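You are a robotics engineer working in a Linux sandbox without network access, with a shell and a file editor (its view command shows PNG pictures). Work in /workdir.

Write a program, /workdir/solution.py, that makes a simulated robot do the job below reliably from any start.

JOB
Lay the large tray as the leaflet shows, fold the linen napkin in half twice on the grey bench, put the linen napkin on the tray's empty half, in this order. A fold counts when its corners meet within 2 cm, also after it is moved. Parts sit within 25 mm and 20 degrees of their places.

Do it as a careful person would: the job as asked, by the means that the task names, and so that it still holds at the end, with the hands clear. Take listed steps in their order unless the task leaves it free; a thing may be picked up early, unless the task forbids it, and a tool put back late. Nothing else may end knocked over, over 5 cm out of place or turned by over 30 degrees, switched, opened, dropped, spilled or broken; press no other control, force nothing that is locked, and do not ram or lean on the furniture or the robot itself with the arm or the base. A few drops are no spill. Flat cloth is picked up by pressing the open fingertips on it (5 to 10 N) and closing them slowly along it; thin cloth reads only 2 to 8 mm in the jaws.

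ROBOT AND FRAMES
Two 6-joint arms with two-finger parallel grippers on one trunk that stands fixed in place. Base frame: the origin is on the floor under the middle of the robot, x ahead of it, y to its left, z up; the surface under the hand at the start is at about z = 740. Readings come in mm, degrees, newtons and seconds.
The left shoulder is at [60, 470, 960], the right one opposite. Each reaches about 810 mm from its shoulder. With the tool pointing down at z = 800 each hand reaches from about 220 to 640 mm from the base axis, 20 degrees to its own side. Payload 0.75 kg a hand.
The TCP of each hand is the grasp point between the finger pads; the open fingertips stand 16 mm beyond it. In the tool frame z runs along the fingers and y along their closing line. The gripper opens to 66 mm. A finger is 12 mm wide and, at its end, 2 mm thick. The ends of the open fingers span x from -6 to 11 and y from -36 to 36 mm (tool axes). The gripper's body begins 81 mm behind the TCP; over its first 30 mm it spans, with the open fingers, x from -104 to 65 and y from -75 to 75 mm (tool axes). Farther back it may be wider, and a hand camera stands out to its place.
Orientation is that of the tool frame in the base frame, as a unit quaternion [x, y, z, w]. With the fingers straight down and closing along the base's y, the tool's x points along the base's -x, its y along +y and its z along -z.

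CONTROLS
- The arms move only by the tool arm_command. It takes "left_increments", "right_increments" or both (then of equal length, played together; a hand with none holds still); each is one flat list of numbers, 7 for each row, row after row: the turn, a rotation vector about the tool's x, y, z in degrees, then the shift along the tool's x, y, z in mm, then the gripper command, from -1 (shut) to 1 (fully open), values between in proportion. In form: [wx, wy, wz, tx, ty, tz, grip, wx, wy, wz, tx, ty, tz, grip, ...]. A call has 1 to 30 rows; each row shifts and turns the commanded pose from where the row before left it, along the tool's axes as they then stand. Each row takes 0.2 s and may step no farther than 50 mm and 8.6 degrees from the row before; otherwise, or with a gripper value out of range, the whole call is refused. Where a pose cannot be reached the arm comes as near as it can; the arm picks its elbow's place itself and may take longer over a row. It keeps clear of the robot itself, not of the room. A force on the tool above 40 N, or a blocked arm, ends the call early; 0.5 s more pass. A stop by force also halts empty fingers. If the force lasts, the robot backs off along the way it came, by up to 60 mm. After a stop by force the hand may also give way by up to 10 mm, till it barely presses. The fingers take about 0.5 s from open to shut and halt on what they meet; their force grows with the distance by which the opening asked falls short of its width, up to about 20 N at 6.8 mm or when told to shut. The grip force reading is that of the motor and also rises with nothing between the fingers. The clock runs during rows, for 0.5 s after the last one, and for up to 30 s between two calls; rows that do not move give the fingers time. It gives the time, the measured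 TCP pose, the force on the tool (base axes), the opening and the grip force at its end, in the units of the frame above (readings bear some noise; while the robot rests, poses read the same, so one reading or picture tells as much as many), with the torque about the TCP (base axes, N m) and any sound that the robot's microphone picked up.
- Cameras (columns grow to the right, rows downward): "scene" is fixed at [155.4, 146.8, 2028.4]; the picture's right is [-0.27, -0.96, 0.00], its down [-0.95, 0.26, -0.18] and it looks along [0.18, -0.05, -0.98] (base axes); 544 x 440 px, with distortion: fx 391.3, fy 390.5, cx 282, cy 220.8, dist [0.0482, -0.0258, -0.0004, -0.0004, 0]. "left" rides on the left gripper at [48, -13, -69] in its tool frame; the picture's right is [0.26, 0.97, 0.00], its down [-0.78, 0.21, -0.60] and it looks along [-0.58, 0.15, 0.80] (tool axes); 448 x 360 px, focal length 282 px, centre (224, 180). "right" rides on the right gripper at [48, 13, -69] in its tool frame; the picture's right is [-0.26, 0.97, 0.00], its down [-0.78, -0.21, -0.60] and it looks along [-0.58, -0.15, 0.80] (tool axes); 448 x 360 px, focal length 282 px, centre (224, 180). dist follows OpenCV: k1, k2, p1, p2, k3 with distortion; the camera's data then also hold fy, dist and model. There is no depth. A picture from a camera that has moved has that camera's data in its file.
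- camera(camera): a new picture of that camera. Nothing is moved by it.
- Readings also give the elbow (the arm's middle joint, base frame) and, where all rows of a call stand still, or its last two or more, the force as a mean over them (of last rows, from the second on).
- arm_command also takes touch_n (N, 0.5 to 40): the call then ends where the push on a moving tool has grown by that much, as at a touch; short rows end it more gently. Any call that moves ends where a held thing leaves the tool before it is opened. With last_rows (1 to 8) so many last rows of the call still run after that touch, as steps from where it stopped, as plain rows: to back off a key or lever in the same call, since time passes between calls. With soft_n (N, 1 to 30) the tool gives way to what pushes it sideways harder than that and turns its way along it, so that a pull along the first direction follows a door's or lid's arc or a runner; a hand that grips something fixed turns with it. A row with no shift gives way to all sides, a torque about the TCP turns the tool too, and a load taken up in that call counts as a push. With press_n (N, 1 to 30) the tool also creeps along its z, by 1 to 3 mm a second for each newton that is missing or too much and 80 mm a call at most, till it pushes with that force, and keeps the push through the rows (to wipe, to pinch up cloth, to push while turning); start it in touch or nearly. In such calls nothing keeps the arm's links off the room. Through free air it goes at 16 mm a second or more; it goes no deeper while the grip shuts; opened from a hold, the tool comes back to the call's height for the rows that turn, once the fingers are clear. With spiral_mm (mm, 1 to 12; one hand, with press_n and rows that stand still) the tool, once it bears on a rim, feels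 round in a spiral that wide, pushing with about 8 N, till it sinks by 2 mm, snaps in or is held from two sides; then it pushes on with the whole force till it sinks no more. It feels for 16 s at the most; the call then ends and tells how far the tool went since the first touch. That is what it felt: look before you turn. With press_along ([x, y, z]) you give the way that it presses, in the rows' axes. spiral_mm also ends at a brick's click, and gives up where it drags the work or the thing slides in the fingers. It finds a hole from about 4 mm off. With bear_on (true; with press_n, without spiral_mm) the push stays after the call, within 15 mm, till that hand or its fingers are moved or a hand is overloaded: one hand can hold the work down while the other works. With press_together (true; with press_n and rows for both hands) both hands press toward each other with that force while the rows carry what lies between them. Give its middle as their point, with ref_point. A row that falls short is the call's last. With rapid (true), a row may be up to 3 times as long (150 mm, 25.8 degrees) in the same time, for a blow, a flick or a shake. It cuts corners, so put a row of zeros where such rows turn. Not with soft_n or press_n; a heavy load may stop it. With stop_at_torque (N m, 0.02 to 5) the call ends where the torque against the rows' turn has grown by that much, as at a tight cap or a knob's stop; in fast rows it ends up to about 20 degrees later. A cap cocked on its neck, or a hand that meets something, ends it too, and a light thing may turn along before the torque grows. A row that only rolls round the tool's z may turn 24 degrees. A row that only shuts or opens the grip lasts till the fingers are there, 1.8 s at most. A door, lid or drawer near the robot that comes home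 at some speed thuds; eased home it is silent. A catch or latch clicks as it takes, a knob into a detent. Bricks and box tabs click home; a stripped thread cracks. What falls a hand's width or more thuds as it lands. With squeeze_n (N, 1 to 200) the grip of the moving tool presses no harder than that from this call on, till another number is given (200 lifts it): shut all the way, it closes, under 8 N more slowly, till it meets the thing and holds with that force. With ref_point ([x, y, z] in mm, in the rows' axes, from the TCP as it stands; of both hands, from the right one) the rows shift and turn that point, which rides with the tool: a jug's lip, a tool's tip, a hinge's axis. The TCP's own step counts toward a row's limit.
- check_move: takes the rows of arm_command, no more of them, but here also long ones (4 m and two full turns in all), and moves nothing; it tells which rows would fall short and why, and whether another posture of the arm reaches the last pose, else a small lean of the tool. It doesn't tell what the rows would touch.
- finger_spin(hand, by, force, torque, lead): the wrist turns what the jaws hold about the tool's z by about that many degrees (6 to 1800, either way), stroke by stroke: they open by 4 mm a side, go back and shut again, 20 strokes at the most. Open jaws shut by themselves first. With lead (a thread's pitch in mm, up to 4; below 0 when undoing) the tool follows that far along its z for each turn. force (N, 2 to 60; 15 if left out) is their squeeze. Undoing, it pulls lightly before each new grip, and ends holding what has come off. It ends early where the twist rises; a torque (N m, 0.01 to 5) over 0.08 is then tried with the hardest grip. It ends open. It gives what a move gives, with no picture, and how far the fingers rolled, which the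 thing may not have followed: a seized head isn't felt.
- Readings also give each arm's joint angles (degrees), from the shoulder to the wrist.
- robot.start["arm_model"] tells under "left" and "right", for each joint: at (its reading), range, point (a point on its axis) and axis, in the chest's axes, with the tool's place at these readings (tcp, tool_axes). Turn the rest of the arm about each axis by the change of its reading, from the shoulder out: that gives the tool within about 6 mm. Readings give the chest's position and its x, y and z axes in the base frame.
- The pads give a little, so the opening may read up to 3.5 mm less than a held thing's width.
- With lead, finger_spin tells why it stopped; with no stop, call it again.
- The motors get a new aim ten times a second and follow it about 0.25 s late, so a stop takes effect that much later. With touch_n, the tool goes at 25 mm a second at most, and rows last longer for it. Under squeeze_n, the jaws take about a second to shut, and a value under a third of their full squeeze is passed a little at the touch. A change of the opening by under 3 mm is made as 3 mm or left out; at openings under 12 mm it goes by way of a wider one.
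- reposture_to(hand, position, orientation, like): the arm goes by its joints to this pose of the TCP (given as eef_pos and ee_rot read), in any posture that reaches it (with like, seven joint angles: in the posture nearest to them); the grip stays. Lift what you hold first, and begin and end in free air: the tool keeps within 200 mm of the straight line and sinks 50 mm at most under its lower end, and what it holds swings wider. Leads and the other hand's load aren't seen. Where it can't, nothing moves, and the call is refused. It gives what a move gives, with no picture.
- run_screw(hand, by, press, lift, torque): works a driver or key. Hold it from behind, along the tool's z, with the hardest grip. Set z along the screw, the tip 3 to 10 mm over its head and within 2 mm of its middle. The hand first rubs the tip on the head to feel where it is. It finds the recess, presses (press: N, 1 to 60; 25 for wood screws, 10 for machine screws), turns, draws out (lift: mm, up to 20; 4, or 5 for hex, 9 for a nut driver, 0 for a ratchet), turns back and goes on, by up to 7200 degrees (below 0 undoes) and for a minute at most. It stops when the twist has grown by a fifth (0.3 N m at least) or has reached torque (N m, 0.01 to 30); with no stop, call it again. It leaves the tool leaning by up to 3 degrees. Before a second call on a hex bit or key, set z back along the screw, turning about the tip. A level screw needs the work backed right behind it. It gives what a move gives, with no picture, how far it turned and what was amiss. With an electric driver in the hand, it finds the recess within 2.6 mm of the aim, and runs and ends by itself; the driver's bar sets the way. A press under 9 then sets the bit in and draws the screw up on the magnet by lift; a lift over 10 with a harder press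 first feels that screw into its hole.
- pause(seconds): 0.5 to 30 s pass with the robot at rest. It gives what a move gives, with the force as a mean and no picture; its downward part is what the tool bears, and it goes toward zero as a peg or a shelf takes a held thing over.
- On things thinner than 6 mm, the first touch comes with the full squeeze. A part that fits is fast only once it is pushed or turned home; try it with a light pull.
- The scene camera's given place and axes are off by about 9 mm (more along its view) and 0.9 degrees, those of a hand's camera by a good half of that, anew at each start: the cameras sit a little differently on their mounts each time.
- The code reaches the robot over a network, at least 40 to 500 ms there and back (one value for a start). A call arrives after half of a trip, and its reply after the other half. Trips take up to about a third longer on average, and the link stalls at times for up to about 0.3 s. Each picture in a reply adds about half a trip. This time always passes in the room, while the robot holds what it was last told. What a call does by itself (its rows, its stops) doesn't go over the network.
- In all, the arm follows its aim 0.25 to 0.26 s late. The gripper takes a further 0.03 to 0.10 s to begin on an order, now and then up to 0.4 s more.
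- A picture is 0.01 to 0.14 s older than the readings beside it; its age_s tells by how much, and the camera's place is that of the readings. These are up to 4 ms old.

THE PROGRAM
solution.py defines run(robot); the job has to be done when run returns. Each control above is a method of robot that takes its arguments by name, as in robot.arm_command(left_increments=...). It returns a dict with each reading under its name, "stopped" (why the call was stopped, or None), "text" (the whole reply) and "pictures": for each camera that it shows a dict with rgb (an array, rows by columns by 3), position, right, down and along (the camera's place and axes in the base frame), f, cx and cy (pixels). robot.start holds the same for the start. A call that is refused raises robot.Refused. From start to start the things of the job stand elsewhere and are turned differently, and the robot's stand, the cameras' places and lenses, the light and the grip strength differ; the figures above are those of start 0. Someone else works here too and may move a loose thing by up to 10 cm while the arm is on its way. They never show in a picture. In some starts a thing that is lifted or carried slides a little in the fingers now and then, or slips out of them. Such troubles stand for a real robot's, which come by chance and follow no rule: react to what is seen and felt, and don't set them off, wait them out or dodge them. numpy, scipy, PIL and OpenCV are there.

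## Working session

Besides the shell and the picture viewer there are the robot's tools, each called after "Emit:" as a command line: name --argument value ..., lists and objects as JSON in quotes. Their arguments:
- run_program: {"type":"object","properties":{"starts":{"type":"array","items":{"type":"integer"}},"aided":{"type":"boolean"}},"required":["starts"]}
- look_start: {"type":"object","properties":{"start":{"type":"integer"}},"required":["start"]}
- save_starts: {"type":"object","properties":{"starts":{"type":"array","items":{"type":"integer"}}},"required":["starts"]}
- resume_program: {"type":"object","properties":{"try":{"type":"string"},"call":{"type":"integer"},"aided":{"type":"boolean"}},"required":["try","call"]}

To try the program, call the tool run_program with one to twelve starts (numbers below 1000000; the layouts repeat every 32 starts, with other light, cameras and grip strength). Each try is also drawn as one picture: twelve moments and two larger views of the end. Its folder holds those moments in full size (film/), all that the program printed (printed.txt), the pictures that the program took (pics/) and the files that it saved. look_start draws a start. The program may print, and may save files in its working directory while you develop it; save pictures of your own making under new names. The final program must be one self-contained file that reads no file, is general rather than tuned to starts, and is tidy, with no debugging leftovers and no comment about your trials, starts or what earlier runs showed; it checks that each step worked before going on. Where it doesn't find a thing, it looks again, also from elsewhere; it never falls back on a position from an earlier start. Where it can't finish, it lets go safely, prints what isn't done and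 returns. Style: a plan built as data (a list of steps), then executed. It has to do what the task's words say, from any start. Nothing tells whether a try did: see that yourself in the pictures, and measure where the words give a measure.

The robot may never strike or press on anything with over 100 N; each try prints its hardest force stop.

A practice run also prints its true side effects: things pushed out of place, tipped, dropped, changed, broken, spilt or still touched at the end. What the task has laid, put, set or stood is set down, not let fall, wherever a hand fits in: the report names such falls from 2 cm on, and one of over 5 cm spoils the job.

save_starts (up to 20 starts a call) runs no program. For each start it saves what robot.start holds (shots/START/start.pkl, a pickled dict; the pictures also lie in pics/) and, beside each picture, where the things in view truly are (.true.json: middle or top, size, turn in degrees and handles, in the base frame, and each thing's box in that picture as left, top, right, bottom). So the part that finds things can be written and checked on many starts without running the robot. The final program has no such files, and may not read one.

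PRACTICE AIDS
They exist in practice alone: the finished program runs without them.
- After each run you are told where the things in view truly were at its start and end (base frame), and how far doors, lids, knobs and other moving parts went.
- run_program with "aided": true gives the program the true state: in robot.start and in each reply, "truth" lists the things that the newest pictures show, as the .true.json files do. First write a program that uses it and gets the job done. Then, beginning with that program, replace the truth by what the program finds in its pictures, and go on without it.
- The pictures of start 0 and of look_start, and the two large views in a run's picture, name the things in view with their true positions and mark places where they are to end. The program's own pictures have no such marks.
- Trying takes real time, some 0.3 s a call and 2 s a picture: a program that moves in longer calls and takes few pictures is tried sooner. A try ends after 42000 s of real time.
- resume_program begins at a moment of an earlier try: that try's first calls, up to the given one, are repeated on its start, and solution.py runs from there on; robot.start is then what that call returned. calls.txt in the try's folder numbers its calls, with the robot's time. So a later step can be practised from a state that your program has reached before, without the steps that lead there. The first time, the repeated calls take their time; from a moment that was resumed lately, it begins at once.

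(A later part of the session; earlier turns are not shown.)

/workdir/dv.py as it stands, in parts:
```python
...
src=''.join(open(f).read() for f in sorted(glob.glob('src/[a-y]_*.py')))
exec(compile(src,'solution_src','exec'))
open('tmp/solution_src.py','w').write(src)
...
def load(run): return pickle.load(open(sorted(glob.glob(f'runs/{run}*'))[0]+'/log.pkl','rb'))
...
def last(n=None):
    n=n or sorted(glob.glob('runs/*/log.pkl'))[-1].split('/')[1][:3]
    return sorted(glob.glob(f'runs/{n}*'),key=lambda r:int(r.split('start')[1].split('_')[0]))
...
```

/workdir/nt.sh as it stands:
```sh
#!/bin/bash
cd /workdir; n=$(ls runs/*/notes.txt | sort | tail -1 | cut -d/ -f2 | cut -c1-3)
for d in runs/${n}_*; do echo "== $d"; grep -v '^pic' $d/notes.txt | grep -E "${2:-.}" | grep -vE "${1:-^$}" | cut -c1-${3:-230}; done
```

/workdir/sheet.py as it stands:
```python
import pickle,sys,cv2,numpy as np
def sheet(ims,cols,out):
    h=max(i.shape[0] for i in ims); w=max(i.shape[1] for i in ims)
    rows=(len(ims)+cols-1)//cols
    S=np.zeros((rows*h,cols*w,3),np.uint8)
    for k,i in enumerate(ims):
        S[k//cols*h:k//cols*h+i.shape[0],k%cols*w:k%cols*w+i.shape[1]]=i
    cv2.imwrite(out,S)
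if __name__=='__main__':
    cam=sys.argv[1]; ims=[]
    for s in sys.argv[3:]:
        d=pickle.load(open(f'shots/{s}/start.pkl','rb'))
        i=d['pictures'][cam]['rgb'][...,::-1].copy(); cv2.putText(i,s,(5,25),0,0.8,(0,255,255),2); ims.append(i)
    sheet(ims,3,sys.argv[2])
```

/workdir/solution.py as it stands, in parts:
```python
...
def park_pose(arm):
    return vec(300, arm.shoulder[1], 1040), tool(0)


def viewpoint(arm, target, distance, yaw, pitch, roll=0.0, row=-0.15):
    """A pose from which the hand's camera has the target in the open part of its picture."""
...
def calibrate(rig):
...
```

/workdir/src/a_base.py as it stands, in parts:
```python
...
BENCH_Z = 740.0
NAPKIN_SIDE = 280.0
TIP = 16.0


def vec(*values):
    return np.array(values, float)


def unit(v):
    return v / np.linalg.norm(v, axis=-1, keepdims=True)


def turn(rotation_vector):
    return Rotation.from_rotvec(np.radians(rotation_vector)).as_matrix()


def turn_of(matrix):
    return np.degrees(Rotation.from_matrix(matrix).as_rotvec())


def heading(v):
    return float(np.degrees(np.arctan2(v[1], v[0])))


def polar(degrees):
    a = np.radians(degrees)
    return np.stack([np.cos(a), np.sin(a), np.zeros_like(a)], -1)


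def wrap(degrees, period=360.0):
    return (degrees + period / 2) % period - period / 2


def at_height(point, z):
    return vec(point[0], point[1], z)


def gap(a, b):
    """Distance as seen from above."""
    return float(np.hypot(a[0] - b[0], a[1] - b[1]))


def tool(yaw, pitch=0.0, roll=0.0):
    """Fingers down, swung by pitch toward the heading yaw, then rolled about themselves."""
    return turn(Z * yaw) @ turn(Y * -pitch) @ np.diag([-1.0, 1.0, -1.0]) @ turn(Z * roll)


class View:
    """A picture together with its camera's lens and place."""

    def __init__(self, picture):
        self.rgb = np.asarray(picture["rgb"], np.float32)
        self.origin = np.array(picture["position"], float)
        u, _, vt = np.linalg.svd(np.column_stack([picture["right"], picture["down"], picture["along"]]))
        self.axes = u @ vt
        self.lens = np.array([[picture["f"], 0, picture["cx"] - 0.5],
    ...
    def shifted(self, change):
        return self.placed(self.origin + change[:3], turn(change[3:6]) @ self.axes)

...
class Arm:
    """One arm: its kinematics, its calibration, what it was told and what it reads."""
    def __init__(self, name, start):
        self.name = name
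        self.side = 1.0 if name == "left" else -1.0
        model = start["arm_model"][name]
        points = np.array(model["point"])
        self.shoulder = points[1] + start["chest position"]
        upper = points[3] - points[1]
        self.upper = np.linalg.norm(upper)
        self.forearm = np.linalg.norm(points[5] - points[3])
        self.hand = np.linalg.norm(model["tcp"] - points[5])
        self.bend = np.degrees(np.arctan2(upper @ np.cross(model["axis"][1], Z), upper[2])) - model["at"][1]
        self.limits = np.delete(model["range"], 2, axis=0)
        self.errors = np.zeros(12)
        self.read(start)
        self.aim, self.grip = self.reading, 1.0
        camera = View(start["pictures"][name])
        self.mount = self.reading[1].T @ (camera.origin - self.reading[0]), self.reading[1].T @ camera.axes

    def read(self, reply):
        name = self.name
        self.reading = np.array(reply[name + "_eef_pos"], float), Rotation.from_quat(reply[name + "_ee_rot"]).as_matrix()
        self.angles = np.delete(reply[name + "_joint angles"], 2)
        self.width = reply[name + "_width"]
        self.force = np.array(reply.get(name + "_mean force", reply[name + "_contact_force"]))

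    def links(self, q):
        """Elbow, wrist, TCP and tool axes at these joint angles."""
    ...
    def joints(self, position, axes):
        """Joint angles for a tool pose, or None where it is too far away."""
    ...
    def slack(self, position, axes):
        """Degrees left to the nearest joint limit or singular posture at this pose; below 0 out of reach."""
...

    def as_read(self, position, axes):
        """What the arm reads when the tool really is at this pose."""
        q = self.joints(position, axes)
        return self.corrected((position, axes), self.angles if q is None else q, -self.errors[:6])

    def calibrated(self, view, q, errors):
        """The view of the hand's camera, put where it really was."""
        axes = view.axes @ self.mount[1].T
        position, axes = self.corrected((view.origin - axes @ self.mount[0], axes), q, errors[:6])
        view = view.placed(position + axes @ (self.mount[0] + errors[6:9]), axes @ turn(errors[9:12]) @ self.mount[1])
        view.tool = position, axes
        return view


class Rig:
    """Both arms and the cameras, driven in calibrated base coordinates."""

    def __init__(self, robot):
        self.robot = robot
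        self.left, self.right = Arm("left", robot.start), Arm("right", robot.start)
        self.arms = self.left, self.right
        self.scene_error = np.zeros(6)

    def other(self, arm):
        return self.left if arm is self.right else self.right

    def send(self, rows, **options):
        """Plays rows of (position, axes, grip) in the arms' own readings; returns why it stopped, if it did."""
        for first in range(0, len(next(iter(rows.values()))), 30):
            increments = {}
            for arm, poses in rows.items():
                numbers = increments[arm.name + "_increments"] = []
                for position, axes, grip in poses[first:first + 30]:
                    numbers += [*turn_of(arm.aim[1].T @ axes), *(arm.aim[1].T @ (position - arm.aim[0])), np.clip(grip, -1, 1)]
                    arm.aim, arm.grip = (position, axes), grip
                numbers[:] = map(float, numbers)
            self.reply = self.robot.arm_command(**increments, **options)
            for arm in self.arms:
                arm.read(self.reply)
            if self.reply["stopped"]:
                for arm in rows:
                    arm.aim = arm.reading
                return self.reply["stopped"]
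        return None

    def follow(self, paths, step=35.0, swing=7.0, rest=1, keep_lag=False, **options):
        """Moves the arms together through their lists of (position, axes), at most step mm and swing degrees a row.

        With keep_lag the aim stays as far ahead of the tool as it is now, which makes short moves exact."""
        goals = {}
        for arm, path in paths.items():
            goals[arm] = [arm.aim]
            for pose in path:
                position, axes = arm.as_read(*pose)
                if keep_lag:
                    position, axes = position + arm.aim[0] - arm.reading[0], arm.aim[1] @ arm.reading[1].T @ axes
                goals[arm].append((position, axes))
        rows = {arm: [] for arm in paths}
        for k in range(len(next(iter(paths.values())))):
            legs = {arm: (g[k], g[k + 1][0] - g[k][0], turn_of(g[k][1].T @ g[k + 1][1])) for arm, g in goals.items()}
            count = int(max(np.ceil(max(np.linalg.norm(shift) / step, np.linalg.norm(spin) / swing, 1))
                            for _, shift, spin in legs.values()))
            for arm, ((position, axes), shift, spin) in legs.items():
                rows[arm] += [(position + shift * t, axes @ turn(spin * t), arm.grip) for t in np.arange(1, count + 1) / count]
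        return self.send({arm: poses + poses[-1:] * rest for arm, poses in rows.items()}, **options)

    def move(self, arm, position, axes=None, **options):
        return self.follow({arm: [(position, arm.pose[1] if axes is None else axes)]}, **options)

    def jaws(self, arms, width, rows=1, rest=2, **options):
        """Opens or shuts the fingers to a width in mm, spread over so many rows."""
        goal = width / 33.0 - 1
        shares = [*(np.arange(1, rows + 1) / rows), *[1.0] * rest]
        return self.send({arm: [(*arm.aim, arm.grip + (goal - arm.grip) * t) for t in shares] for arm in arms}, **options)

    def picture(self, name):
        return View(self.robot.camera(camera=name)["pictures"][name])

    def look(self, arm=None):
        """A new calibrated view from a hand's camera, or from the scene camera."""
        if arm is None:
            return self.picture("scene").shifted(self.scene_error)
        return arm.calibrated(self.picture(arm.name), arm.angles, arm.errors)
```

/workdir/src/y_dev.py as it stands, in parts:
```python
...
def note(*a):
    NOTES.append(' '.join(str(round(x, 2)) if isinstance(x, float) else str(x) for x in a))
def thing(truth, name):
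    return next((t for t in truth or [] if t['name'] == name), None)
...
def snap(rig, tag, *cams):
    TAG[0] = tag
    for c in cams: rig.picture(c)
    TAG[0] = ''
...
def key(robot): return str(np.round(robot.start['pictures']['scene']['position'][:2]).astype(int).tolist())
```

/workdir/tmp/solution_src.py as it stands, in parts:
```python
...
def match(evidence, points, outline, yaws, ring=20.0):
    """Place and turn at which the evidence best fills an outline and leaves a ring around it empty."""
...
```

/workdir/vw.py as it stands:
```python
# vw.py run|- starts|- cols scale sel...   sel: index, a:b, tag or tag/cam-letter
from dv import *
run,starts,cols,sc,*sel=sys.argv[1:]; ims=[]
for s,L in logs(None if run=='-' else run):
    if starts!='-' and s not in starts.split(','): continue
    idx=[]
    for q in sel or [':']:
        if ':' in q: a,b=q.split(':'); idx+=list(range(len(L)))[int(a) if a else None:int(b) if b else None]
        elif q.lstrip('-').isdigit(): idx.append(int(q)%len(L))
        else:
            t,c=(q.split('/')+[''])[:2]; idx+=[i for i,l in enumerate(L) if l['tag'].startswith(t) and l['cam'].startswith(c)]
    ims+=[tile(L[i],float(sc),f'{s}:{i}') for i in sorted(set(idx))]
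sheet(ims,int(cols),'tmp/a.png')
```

Emit:
run_program --starts '[1,33,65,97,129,161,3]' --aided true

```text
start 1: the program ran to its end; ended at 142 s after 101 calls; force stops 0; side effects: none; picture: runs/009_start1/film.png
truly, at the start (base frame, mm): green saucer middle [337.0, 254.0, 751.0], turned -117.0 degrees; green cup middle [594.0, 213.0, 771.0], turned 32.0 degrees; sugar sachet middle [635.0, -357.0, 781.0], turned -95.0 degrees; linen napkin middle [450.0, -50.0, 740.0], its own corners [[305.0, 85.0, 740.0], [315.0, -195.0, 740.0], [595.0, -185.0, 740.0], [585.0, 95.0, 740.0]], 100% lying open; grey bench top [610.0, -150.0, 740.0], turned -90.0 degrees; tray's empty half top [440.0, -332.0, 748.0], turned -90.0 degrees; microwave timer dial middle [600.0, 827.0, 1007.0], turned to 0.0 degrees (shut 0.0, open 300.0); microwave power dial middle [600.0, 827.0, 1104.0], turned to 180.0 degrees (shut 0.0, open 180.0); large wooden tray middle [440.0, -415.0, 748.0], turned -90.0 degrees; sugar holder middle [635.0, -357.0, 752.0], turned -95.0 degrees; leaflet middle [806.0, -377.0, 873.0], turned -96.0 degrees
truly, at the end (base frame, mm): green saucer middle [337.0, 254.0, 751.0], turned -117.0 degrees; green cup middle [593.0, 187.0, 771.0], turned -16.0 degrees; sugar sachet middle [635.0, -357.0, 781.0], turned -95.0 degrees; linen napkin middle [450.0, -50.0, 740.0], its own corners [[305.0, 85.0, 740.0], [315.0, -195.0, 740.0], [595.0, -185.0, 740.0], [585.0, 95.0, 740.0]], 100% lying open; grey bench top [610.0, -150.0, 740.0], turned -90.0 degrees; tray's empty half top [440.0, -332.0, 748.0], turned -90.0 degrees; large wooden tray middle [440.0, -415.0, 748.0], turned -90.0 degrees
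truly, parts that move: microwave timer dial turns from 0 (shut) to 300 (open) degrees: 0 at the start, 0 to 0 on the way, 0 at the end; microwave power dial turns from 0 (shut) to 180 (open) degrees: 180 at the start, 180 to 180 on the way, 180 at the end

start 33: the program ran to its end; ended at 80 s after 48 calls; force stops 0; side effects: guest tray cup is still touched; picture: runs/009_start33/film.png
truly, at the start (base frame, mm): green saucer middle [337.0, 254.0, 751.0], turned -117.0 degrees; green cup middle [594.0, 213.0, 771.0], turned 32.0 degrees; sugar sachet middle [635.0, -357.0, 781.0], turned -95.0 degrees; linen napkin middle [450.0, -50.0, 740.0], its own corners [[305.0, 85.0, 740.0], [315.0, -195.0, 740.0], [595.0, -185.0, 740.0], [585.0, 95.0, 740.0]], 100% lying open; grey bench top [610.0, -150.0, 740.0], turned -90.0 degrees; tray's empty half top [440.0, -332.0, 748.0], turned -90.0 degrees; large wooden tray middle [440.0, -415.0, 748.0], turned -90.0 degrees; sugar holder middle [635.0, -357.0, 752.0], turned -95.0 degrees; leaflet middle [806.0, -377.0, 873.0], turned -96.0 degrees
truly, at the end (base frame, mm): green saucer middle [337.0, 254.0, 751.0], turned -117.0 degrees; green cup middle [544.0, 207.0, 772.0], turned 33.0 degrees; sugar sachet middle [635.0, -357.0, 781.0], turned -95.0 degrees; linen napkin middle [450.0, -50.0, 740.0], its own corners [[305.0, 85.0, 740.0], [315.0, -195.0, 740.0], [595.0, -185.0, 740.0], [585.0, 95.0, 740.0]], 100% lying open; grey bench top [610.0, -150.0, 740.0], turned -90.0 degrees; tray's empty half top [440.0, -332.0, 748.0], turned -90.0 degrees; sugar holder middle [635.0, -357.0, 752.0], turned -95.0 degrees; large wooden tray middle [440.0, -415.0, 748.0], turned -90.0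 degrees; leaflet middle [806.0, -377.0, 873.0], turned -96.0 degrees

start 65: the program ran to its end; ended at 79 s after 48 calls; force stops 0; side effects: guest tray cup is still touched; picture: runs/009_start65/film.png
truly, at the start (base frame, mm): green saucer middle [337.0, 254.0, 751.0], turned -117.0 degrees; green cup middle [594.0, 213.0, 771.0], turned 32.0 degrees; sugar sachet middle [635.0, -357.0, 781.0], turned -95.0 degrees; linen napkin middle [450.0, -50.0, 740.0], its own corners [[305.0, 85.0, 740.0], [315.0, -195.0, 740.0], [595.0, -185.0, 740.0], [585.0, 95.0, 740.0]], 100% lying open; grey bench top [610.0, -150.0, 740.0], turned -90.0 degrees; tray's empty half top [440.0, -332.0, 748.0], turned -90.0 degrees; large wooden tray middle [440.0, -415.0, 748.0], turned -90.0 degrees; sugar holder middle [635.0, -357.0, 752.0], turned -95.0 degrees
truly, at the end (base frame, mm): green saucer middle [337.0, 254.0, 751.0], turned -117.0 degrees; green cup middle [592.0, 207.0, 772.0], turned 20.0 degrees; sugar sachet middle [635.0, -357.0, 781.0], turned -95.0 degrees; linen napkin middle [450.0, -50.0, 740.0], its own corners [[305.0, 85.0, 740.0], [315.0, -195.0, 740.0], [595.0, -185.0, 740.0], [585.0, 95.0, 740.0]], 100% lying open; grey bench top [610.0, -150.0, 740.0], turned -90.0 degrees; tray's empty half top [440.0, -332.0, 748.0], turned -90.0 degrees; sugar holder middle [635.0, -357.0, 752.0], turned -95.0 degrees; large wooden tray middle [440.0, -415.0, 748.0], turned -90.0 degrees; leaflet middle [806.0, -377.0, 873.0], turned -96.0 degrees

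start 97: the program ran to its end; ended at 79 s after 48 calls; force stops 0; side effects: guest tray cup is still touched; picture: runs/009_start97/film.png
truly, at the start (base frame, mm): green saucer middle [337.0, 254.0, 751.0], turned -117.0 degrees; green cup middle [594.0, 213.0, 771.0], turned 32.0 degrees; sugar sachet middle [635.0, -357.0, 781.0], turned -95.0 degrees; linen napkin middle [450.0, -50.0, 740.0], its own corners [[305.0, 85.0, 740.0], [315.0, -195.0, 740.0], [595.0, -185.0, 740.0], [585.0, 95.0, 740.0]], 100% lying open; grey bench top [610.0, -150.0, 740.0], turned -90.0 degrees; tray's empty half top [440.0, -332.0, 748.0], turned -90.0 degrees
truly, at the end (base frame, mm): green saucer middle [337.0, 254.0, 751.0], turned -117.0 degrees; green cup middle [594.0, 207.0, 772.0], turned 21.0 degrees; sugar sachet middle [635.0, -357.0, 781.0], turned -95.0 degrees; linen napkin middle [450.0, -50.0, 740.0], its own corners [[305.0, 85.0, 740.0], [315.0, -195.0, 740.0], [595.0, -185.0, 740.0], [585.0, 95.0, 740.0]], 100% lying open; grey bench top [610.0, -150.0, 740.0], turned -90.0 degrees; tray's empty half top [440.0, -332.0, 748.0], turned -90.0 degrees; sugar holder middle [635.0, -357.0, 752.0], turned -95.0 degrees; large wooden tray middle [440.0, -415.0, 748.0], turned -90.0 degrees; leaflet middle [806.0, -377.0, 873.0], turned -96.0 degrees

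start 129: the program ran to its end; ended at 77 s after 48 calls; force stops 0; side effects: none; picture: runs/009_start129/film.png
truly, at the start (base frame, mm): green saucer middle [337.0, 254.0, 751.0], turned -117.0 degrees; green cup middle [594.0, 213.0, 771.0], turned 32.0 degrees; sugar sachet middle [635.0, -357.0, 781.0], turned -95.0 degrees; linen napkin middle [450.0, -50.0, 740.0], its own corners [[305.0, 85.0, 740.0], [315.0, -195.0, 740.0], [595.0, -185.0, 740.0], [585.0, 95.0, 740.0]], 100% lying open; grey bench top [610.0, -150.0, 740.0], turned -90.0 degrees; tray's empty half top [440.0, -332.0, 748.0], turned -90.0 degrees; large wooden tray middle [440.0, -415.0, 748.0], turned -90.0 degrees; sugar holder middle [635.0, -357.0, 752.0], turned -95.0 degrees
truly, at the end (base frame, mm): green saucer middle [337.0, 254.0, 751.0], turned -117.0 degrees; green cup middle [576.0, 187.0, 771.0], turned -9.0 degrees; sugar sachet middle [635.0, -357.0, 781.0], turned -95.0 degrees; linen napkin middle [450.0, -50.0, 740.0], its own corners [[305.0, 85.0, 740.0], [315.0, -195.0, 740.0], [595.0, -185.0, 740.0], [585.0, 95.0, 740.0]], 100% lying open; grey bench top [610.0, -150.0, 740.0], turned -90.0 degrees; tray's empty half top [440.0, -332.0, 748.0], turned -90.0 degrees; sugar holder middle [635.0, -357.0, 752.0], turned -95.0 degrees; large wooden tray middle [440.0, -415.0, 748.0], turned -90.0 degrees; leaflet middle [806.0, -377.0, 873.0], turned -96.0 degrees

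start 161: the program ran to its end; ended at 81 s after 48 calls; force stops 0; side effects: guest tray cup is still touched; picture: runs/009_start161/film.png
truly, at the start (base frame, mm): green saucer middle [337.0, 254.0, 751.0], turned -117.0 degrees; green cup middle [594.0, 213.0, 771.0], turned 32.0 degrees; sugar sachet middle [635.0, -357.0, 781.0], turned -95.0 degrees; linen napkin middle [450.0, -50.0, 740.0], its own corners [[305.0, 85.0, 740.0], [315.0, -195.0, 740.0], [595.0, -185.0, 740.0], [585.0, 95.0, 740.0]], 100% lying open; grey bench top [610.0, -150.0, 740.0], turned -90.0 degrees; tray's empty half top [440.0, -332.0, 748.0], turned -90.0 degrees; large wooden tray middle [440.0, -415.0, 748.0], turned -90.0 degrees; sugar holder middle [635.0, -357.0, 752.0], turned -95.0 degrees
truly, at the end (base frame, mm): green saucer middle [337.0, 254.0, 751.0], turned -117.0 degrees; green cup middle [594.0, 209.0, 772.0], turned 23.0 degrees; sugar sachet middle [635.0, -357.0, 781.0], turned -95.0 degrees; linen napkin middle [450.0, -50.0, 740.0], its own corners [[305.0, 85.0, 740.0], [315.0, -195.0, 740.0], [595.0, -185.0, 740.0], [585.0, 95.0, 740.0]], 100% lying open; grey bench top [610.0, -150.0, 740.0], turned -90.0 degrees; tray's empty half top [440.0, -332.0, 748.0], turned -90.0 degrees; sugar holder middle [635.0, -357.0, 752.0], turned -95.0 degrees; large wooden tray middle [440.0, -415.0, 748.0], turned -90.0 degrees; leaflet middle [806.0, -377.0, 873.0], turned -96.0 degrees

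start 3: the program ran to its end; ended at 78 s after 48 calls; force stops 0; side effects: none; picture: runs/009_start3/film.png
truly, at the start (base frame, mm): green saucer middle [417.0, 437.0, 751.0], turned 99.0 degrees; green cup middle [656.0, 191.0, 771.0], turned 133.0 degrees; sugar sachet middle [572.0, -59.0, 781.0], turned -113.0 degrees; linen napkin middle [343.0, 234.0, 740.0], its own corners [[204.0, 375.0, 740.0], [202.0, 95.0, 740.0], [482.0, 93.0, 740.0], [484.0, 373.0, 740.0]], 100% lying open; grey bench top [560.0, 100.0, 740.0], turned -90.0 degrees; tray's empty half top [390.0, -82.0, 748.0], turned -90.0 degrees; large wooden tray middle [390.0, -165.0, 748.0], turned -90.0 degrees; sugar holder middle [572.0, -59.0, 752.0], turned -113.0 degrees; leaflet middle [756.0, -176.0, 873.0], turned -99.0 degrees
truly, at the end (base frame, mm): green saucer middle [417.0, 437.0, 751.0], turned 99.0 degrees; green cup middle [656.0, 191.0, 771.0], turned 133.0 degrees; sugar sachet middle [572.0, -59.0, 781.0], turned -113.0 degrees; linen napkin middle [343.0, 234.0, 740.0], its own corners [[204.0, 375.0, 740.0], [202.0, 95.0, 740.0], [482.0, 93.0, 740.0], [484.0, 373.0, 740.0]], 100% lying open; tray's empty half top [390.0, -82.0, 748.0], turned -90.0 degrees; sugar holder middle [572.0, -59.0, 752.0], turned -113.0 degrees; large wooden tray middle [390.0, -165.0, 748.0], turned -90.0 degrees; leaflet middle [756.0, -176.0, 873.0], turned -99.0 degrees
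```

```bash
cd /workdir; ./nt.sh x '^check' 200 | grep -v == ; cat > cache.py <<'E'
import glob,json,re,os
C=json.load(open('cal.json')) if os.path.exists('cal.json') else {}
for f in sorted(glob.glob('runs/*/notes.txt')):
    for l in open(f):
        m=re.match(r'CAL (\[.*?\]) (\[.*\])',l)
        if m: C[m[1]]=dict(x=json.loads(m[2]),start=int(f.split('start')[1].split('/')[0].split('_')[0]))
json.dump(C,open('cal.json','w'))
E
python3 cache.py; python3 - <<'E'
from dv import *
for r in last():
    D=np.array(pickle.load(open(r+'/fr.pkl','rb')))
    if r.endswith(('start1','start33','start3')):
      for a in (0,1):
        lag=D[:,a,0]-D[:,a,1]; dq=np.diff(D[:,a,1],axis=0,prepend=D[:1,a,1])
        for sl in (slice(1,14),slice(15,28)):
            f=lambda j,s: np.round(np.median(lag[sl,j][dq[sl,j]*s>.5]),1)
            print(r[-4:],a,' '.join(f"j{j}:{f(j,1)}/{f(j,-1)}" for j in range(6)))
D=np.array(pickle.load(open(last()[0]+'/fr.pkl','rb')))
print(np.c_[np.diff(D[14:,0,1],axis=0),(D[:,0,0]-D[:,0,1])[15:]])
E
python3 vw.py - 1 4 1 9:
```

```text
check 260 0 756 every row is in reach
check 260 90 756 every row is in reach
check 260 90 730 every row is in reach
check 240 0 756 every row is in reach
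check 240 90 756 every row is in reach
check 240 90 730 every row is in reach
check 220 0 756 every row is in reach
check 220 90 756 left hand would fall short: row 1 (row 1: the arm would meet the robot's body; short by 31.0 mm and 5.0 degrees; another posture of the arm reaches the last pose)
check 220 90 730 every row is in reach
check 220 180 756 left hand would fall short: row 1 (row 1: the arm would meet the robot's body; short by 71.0 mm and 29.0 degrees; no clear posture reaches the last pose from here)
check 200 180 756 left hand would fall short: row 1 (row 1: the arm would meet the robot's body; short by 89.0 mm and 35.0 degrees; no clear posture reaches the last pose from here)
check 180 90 756 left hand would fall short: row 1 (row 1: the arm would meet the robot's body; short by 78.0 mm and 12.0 degrees; no clear posture reaches the last pose from here)
check 180 180 756 left hand would fall short: row 1 (row 1: the arm would meet the robot's body; short by 105.0 mm and 40.0 degrees; no clear posture reaches the last pose from here)
art1 0 j0:0.0/-0.2 j1:0.4/-1.5 j2:0.4/-0.7 j3:1.6/0.9 j4:0.2/-0.3 j5:-1.1/-1.3
art1 0 j0:0.2/-0.2 j1:-0.1/-2.5 j2:0.4/-0.6 j3:1.8/1.5 j4:0.1/-0.5 j5:-0.5/-0.9
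art1 1 j0:0.2/-0.3 j1:0.8/-0.8 j2:0.4/-0.5 j3:0.4/-0.1 j4:0.4/-0.0 j5:-0.0/-0.5
art1 1 j0:0.1/-0.2 j1:0.5/-2.0 j2:0.6/-0.4 j3:0.6/0.6 j4:-0.1/-0.6 j5:-0.5/-0.4
art3 0 j0:0.2/-0.1 j1:0.6/-1.4 j2:0.6/-0.4 j3:0.9/0.3 j4:0.4/-0.1 j5:-0.4/-0.4
art3 0 j0:0.3/-0.1 j1:0.2/-2.1 j2:0.7/-0.2 j3:0.6/0.6 j4:-0.0/-0.3 j5:-0.0/-0.2
art3 1 j0:-0.0/-0.4 j1:1.0/-0.9 j2:0.2/-0.7 j3:-1.3/-1.2 j4:0.3/-0.0 j5:0.8/0.5
art3 1 j0:0.1/-0.2 j1:0.4/-2.1 j2:0.8/-0.2 j3:-0.8/-0.6 j4:-0.1/-0.5 j5:0.4/0.3
rt33 0 j0:0.1/-0.1 j1:0.4/-1.5 j2:0.4/-0.7 j3:1.5/1.4 j4:0.4/-0.1 j5:-0.6/-1.0
rt33 0 j0:0.3/-0.1 j1:0.0/-2.2 j2:0.2/-1.0 j3:1.5/1.1 j4:0.1/-0.3 j5:-0.1/-0.6
rt33 1 j0:0.2/-0.3 j1:0.9/-0.9 j2:0.2/-0.6 j3:0.2/-0.1 j4:0.7/0.2 j5:-0.0/-0.5
rt33 1 j0:0.3/-0.2 j1:0.5/-1.8 j2:0.6/-0.4 j3:0.9/0.2 j4:-0.1/-0.4 j5:0.2/-0.9
[[  0.1   3.6   0.8  -0.5  -5.1   0.4   0.   -0.    0.2   1.7  -0.3  -0.7]
 [ -0.    0.1  -0.1   0.1   1.   -0.2   0.1  -1.   -0.1   1.6   0.1  -0.5]
 [  0.2  -0.9  -1.1  -0.2   4.2   0.5  -0.1  -2.7  -0.5   1.9  -0.   -1. ]
 [ -0.   -0.   -0.1   0.1  -0.8  -0.2  -0.1  -1.9   0.1   1.7  -0.7  -0.8]
 [ -0.    1.    1.1   0.4  -4.2  -0.4  -0.1  -0.2   0.4   1.3  -0.5  -0.4]
 [ -0.   -6.2  15.3  -0.5  -7.3   0.4  -0.2  -2.3   0.7   1.9  -0.6  -1. ]
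 [  0.1   6.1 -14.   -0.2   6.4   0.5  -0.1  -0.1  -0.8   2.    0.3  -1.3]
 [  5.3   0.2  -0.4  -3.2   0.6   7.2   0.3  -0.1  -0.9   1.3   0.1  -0.2]
 [ -5.3   0.2  -0.3   3.6   0.2  -7.7  -0.2  -0.5  -0.2   1.7  -0.5  -0.8]
 [ -2.3   0.1  -0.1  11.1   0.5 -10.8  -0.2  -0.3  -0.3   2.   -0.3  -1.3]
 [  2.   -0.1   0.1 -10.7  -0.4  10.2   0.2  -0.5  -0.1   1.3  -0.7  -0.3]
 [  0.2   2.6  -6.8  -0.6   9.6  -5.    0.1  -0.1  -0.6   1.5   0.1  -0.9]
 [ -0.   -0.4   6.3   0.2  -9.8   5.5  -0.   -2.7   0.3   1.7  -0.5  -0.8]]
```

View /workdir/tmp/a.png

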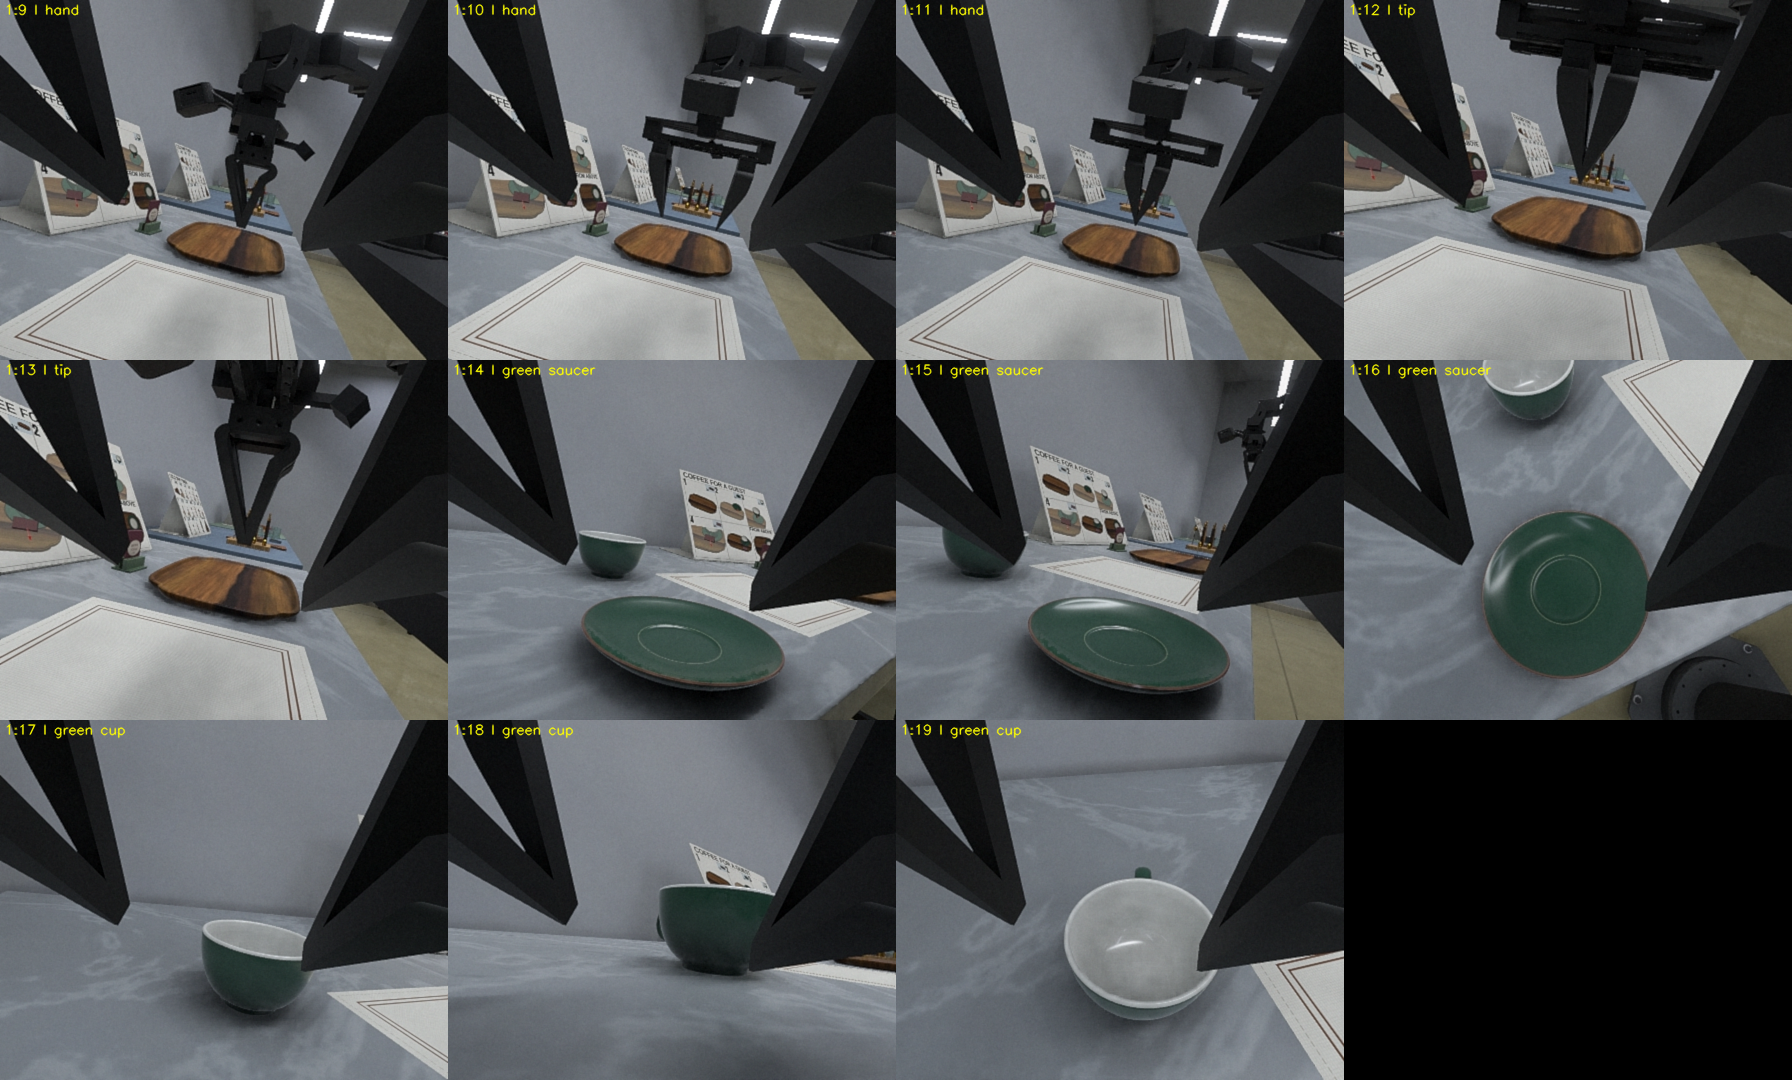

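```bash
cd /workdir
python3 - <<'E'
s=open('src/a_base.py').read()
a=s.index('class Rig:')
s=s[:a]+'''class Rig:
    """Both arms and the cameras, driven in calibrated base coordinates."""

    def __init__(self, robot):
        self.robot = robot
        self.left, self.right = Arm("left", robot.start), Arm("right", robot.start)
        self.arms = self.left, self.right
        self.scene_error = np.zeros(6)

    def other(self, arm):
        return self.left if arm is self.right else self.right

    def send(self, rows, **options):
        """Plays rows of (position, axes, grip) as the arms' aims; returns why it stopped, if it did."""
        for first in range(0, len(next(iter(rows.values()))), 30):
            increments = {}
            for arm, poses in rows.items():
                numbers = []
                for position, axes, grip in poses[first:first + 30]:
                    numbers += [*turn_of(arm.aim[1].T @ axes), *(arm.aim[1].T @ (position - arm.aim[0])), grip]
                    arm.aim, arm.grip = (position, axes), grip
                increments[arm.name + "_increments"] = [float(n) for n in numbers]
            self.reply = self.robot.arm_command(**increments, **options)
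            for arm in self.arms:
                arm.read(self.reply)
            if self.reply["stopped"] or "press_n" in options:
                for arm in rows:
                    arm.aim = arm.aim_for(arm.read_joints())
            if self.reply["stopped"]:
                return self.reply["stopped"]
        return None

    def follow(self, paths, step=30.0, swing=6.0, rest=1, touching=False, **options):
        """Moves the arms together through their lists of (position, axes), at most step mm and swing degrees a row."""
        poses = {arm: [arm.pose] for arm in paths}
        for k in range(len(next(iter(paths.values())))):
            legs = {arm: (poses[arm][-1], path[k]) for arm, path in paths.items()}
            count = max(row_count(*leg, step, swing) for leg in legs.values())
            for arm, leg in legs.items():
                poses[arm] += between(*leg, count)
        aims = {arm: arm.aims_along(poses[arm][1:]) for arm in paths}
        rows = {arm: [] for arm in paths}
        for k in range(1, len(next(iter(aims.values())))):
            count = max(row_count(aims[arm][k - 1], aims[arm][k], 48, 8.3) for arm in paths)
            for arm in paths:
                rows[arm] += [(*pose, arm.grip) for pose in between(aims[arm][k - 1], aims[arm][k], count)]
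        stopped = self.send({arm: rows[arm] + rows[arm][-1:] * rest for arm in paths}, **options)
        if not stopped and not touching:
            for arm in paths:
                arm.learn_sag()
        return stopped

    def move(self, arm, position, axes=None, **options):
        return self.follow({arm: [(position, arm.pose[1] if axes is None else axes)]}, **options)

    def jaws(self, arms, *widths, rest=2, **options):
        """Takes the fingers through these openings in mm, one a row."""
        grips = [np.clip(width / 33.0 - 1, -1, 1) for width in (*widths, *widths[-1:] * rest)]
        return self.send({arm: [(*arm.aim, grip) for grip in grips] for arm in arms}, **options)

    def picture(self, name):
        return View(self.robot.camera(camera=name)["pictures"][name])

    def look(self, arm=None):
        """A new calibrated view from a hand's camera, or from the scene camera."""
        if arm is None:
            return self.picture("scene").shifted(self.scene_error)
        return arm.calibrated(self.picture(arm.name), arm.angles, arm.errors)
'''
a=s.index('    def as_read('); b=s.index('    def calibrated(')
s=s[:a]+'''    def read_joints(self):
        q = self.joints(*self.reading)
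        return self.angles if q is None else q

    def aim_for(self, q):
        """The aim that brings the joints to rest at the readings q, against their sag and friction."""
        return self.links(q + self.sag + self.lean * FRICTION)[2:]

    def aims_along(self, poses):
        """The present aim, then those that take the tool through the poses."""
        aims, before = [self.aim], self.read_joints()
        for pose in poses:
            q = self.joints(*pose)
            if q is None:
                raise Trouble(f"the {self.name} hand cannot reach {np.round(pose[0])}")
            q = q - self.errors[:6]
            self.lean = np.clip(self.lean + wrap(q - before) / 0.15, -1, 1)
            aims.append(self.aim_for(q))
            before = q
        return aims

    def learn_sag(self):
        aim = self.joints(*self.aim)
        if aim is not None:
            self.sag = np.clip(wrap(aim - self.read_joints()) - self.lean * FRICTION, -4, 4)

'''+s[b:]
s=s.replace("""        self.errors = np.zeros(12)
""","""        self.errors, self.sag, self.lean = np.zeros(12), np.zeros(6), np.zeros(6)
""")
s=s.replace("""TIP = 16.0
""","""TIP = 16.0
FRICTION = np.array([0.15, 0.9, 0.42, 0.15, 0.2, 0.12])


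class Trouble(Exception):
    \"\"\"A step cannot go on as planned.\"\"\"
""")
s=s.replace('''class View:''','''def row_count(start, end, step, swing):
    shift, spin = np.linalg.norm(end[0] - start[0]), np.linalg.norm(turn_of(start[1].T @ end[1]))
    return int(np.ceil(max(shift / step, spin / swing, 1)))


def between(start, end, count):
    """Evenly spaced poses after the start, up to the end."""
    spin = turn_of(start[1].T @ end[1])
    return [(start[0] + (end[0] - start[0]) * t, start[1] @ turn(spin * t)) for t in np.arange(1, count + 1) / count]


class View:''')
open('src/a_base.py','w').write(s)
E
cat >> src/y_dev.py <<'E'
CAL = __CAL__
def setup(robot, fresh=False):
    rig = Rig(robot); k = key(robot)
    if k in CAL and not fresh:
        x = np.array(CAL[k]['x']); rig.left.errors, rig.right.errors, rig.scene_error = x[:12], x[12:24], x[24:30]
        rig.truth = robot.start.get('truth'); rig.start_no = CAL[k]['start']
    else:
        calibrate(rig); rig.start_no = -1
        note('CAL', k, [round(float(v), 3) for v in np.r_[rig.left.errors, rig.right.errors, rig.scene_error]])
    return rig
def cloth(rig, tag=''):
    t = thing(rig.truth, 'linen napkin')
    if t:
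        c = np.array(t['own_corners']); note('  napkin', tag, c.astype(int).tolist(), t['top_z'], t['lies_open']); return c
E
cat > mk.sh <<'E'
#!/bin/bash
cd /workdir; python3 cache.py; cat src/[a-x]_*.py src/y_dev.py ${1:-exp.py} > solution.py; python3 -c "
import ast,json
s=open('solution.py').read().replace('__CAL__',repr(json.load(open('cal.json')))); ast.parse(s); open('solution.py','w').write(s)"
E
sed -i "s/^exec(compile(src/src=src.replace('__CAL__','{}')\nexec(compile(src/" dv.py
cat > exp.py <<'E'
def tip_pose(point, R):
    return point - R @ vec(6 if R[2, 0] < -0.05 else 0, 0, TIP + 1.5), R
def reachable(a, point, yaw, roll=0):
    for pitch in range(0, 50, 3):
        if a.slack(*tip_pose(point, tool(yaw, pitch, roll))) > 3: return pitch
def pinch(rig, grips, opening, force=7):
    poses = {a: tip_pose(*g) for a, g in grips.items()}
    for a in poses: a.grip = opening / 33 - 1
    for h, step in ((90, 30), (35, 15), (12, 8), (4, 5)):
        rig.follow({a: [(p + Z * h, R)] for a, (p, R) in poses.items()}, step=step)
    for a, (p, R) in poses.items(): note('above', a.name, a.pose[0] - p, turn_of(R.T @ a.pose[1]))
    rig.follow({a: [(p - Z * 3, R)] for a, (p, R) in poses.items()}, step=5, touching=True)
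    for a, (p, R) in poses.items():
        down = [float(v) for v in -a.aim[1][2]]
        rig.jaws([a], opening, press_n=force, press_along=down); note('press', a.name, a.pose[0] - p, turn_of(R.T @ a.pose[1]), a.force); snap(rig, 'press', a.name)
        rig.jaws([a], *np.arange(opening - 4, 12, -4), 0, press_n=force, press_along=down); note('shut', a.name, a.pose[0] - p, turn_of(R.T @ a.pose[1]), a.force, a.width); snap(rig, 'shut', a.name)
@dev
def run(robot):
    rig = setup(robot)
    variant = [1, 33, 65, 97, 129, 161].index(rig.start_no)
    rig.follow({a: [(vec(400, a.side * 250, 960), tool(-a.side * 30))] for a in rig.arms})
    c = cloth(rig)
    middle = c.mean(0); f = unit(c[3] - c[0]); l = np.cross(Z, f); yaw = heading(f)
    centre, opening, direction, follow = [(26, 28, 45, 90), (26, 28, 45, 0), (16, 40, 45, 90), (18, 26, 0, 0), (18, 26, 90, 0), (19, 21, 45, 90)][variant]
    grips = {}; inward = {}
    for a in rig.arms:
        s = a.side; corner = middle + f * 140 + l * s * 140
        d = inward[a] = -polar(yaw + s * direction)
        point = corner + d * centre + {0: -l * s * 10, 90: -f * 10, 45: 0}[direction]
        ty = yaw + s * direction - s * 90
        pitch = reachable(a, point, ty); note('variant', variant, a.name, 'pitch', pitch)
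        grips[a] = point, tool(ty, pitch), ty, pitch
    pinch(rig, {a: g[:2] for a, g in grips.items()}, opening)
    c = cloth(rig, 'pinched')
    def at(a, t):
        point, R, ty, pitch = grips[a]
        corner = c[0 if a is rig.left else 1]
        rel = point + inward[a] * opening / 2 - (middle + f * 140 + l * a.side * 140)
        end = at_height(corner - f * (rel @ f) + l * (rel @ l), BENCH_Z + 6)
        r = gap(end, point) / 2
        p = point + (end - point) * t + Z * r * 0.75 * (1 - abs(2 * t - 1) ** 1.7)
        return tip_pose(p, tool(ty - a.side * follow * min(1, t * 1.2), pitch * max(0, 1 - 1.3 * t) if follow else pitch * (1 - t * 0.5)))
    for ts in ((0.02, 0.06, 0.15), (0.25, 0.35, 0.5), (0.62, 0.75), (0.85, 0.94), (1,)):
        rig.follow({a: [at(a, t) for t in ts] for a in rig.arms}, step=12)
        note('fold', ts[-1], [(a.pose[0] - at(a, ts[-1])[0], a.width) for a in rig.arms])
        if ts[-1] in (0.5, 1): snap(rig, f'fold{ts[-1]}', 'right'); cloth(rig)
    rig.jaws(rig.arms, 16, 24, 32); rig.follow({a: [(a.pose[0] + Z * 60, a.pose[1])] for a in rig.arms}, step=12)
    rig.move(rig.left, *park_pose(rig.left))
    rig.move(rig.right, *viewpoint(rig.right, middle - f * 70, 330, 20, 10)); snap(rig, 'end', 'right')
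    c = cloth(rig, 'end'); note('RESULT', c[3] - c[0], c[2] - c[1])
E
./mk.sh
```

```text
(no output)
```

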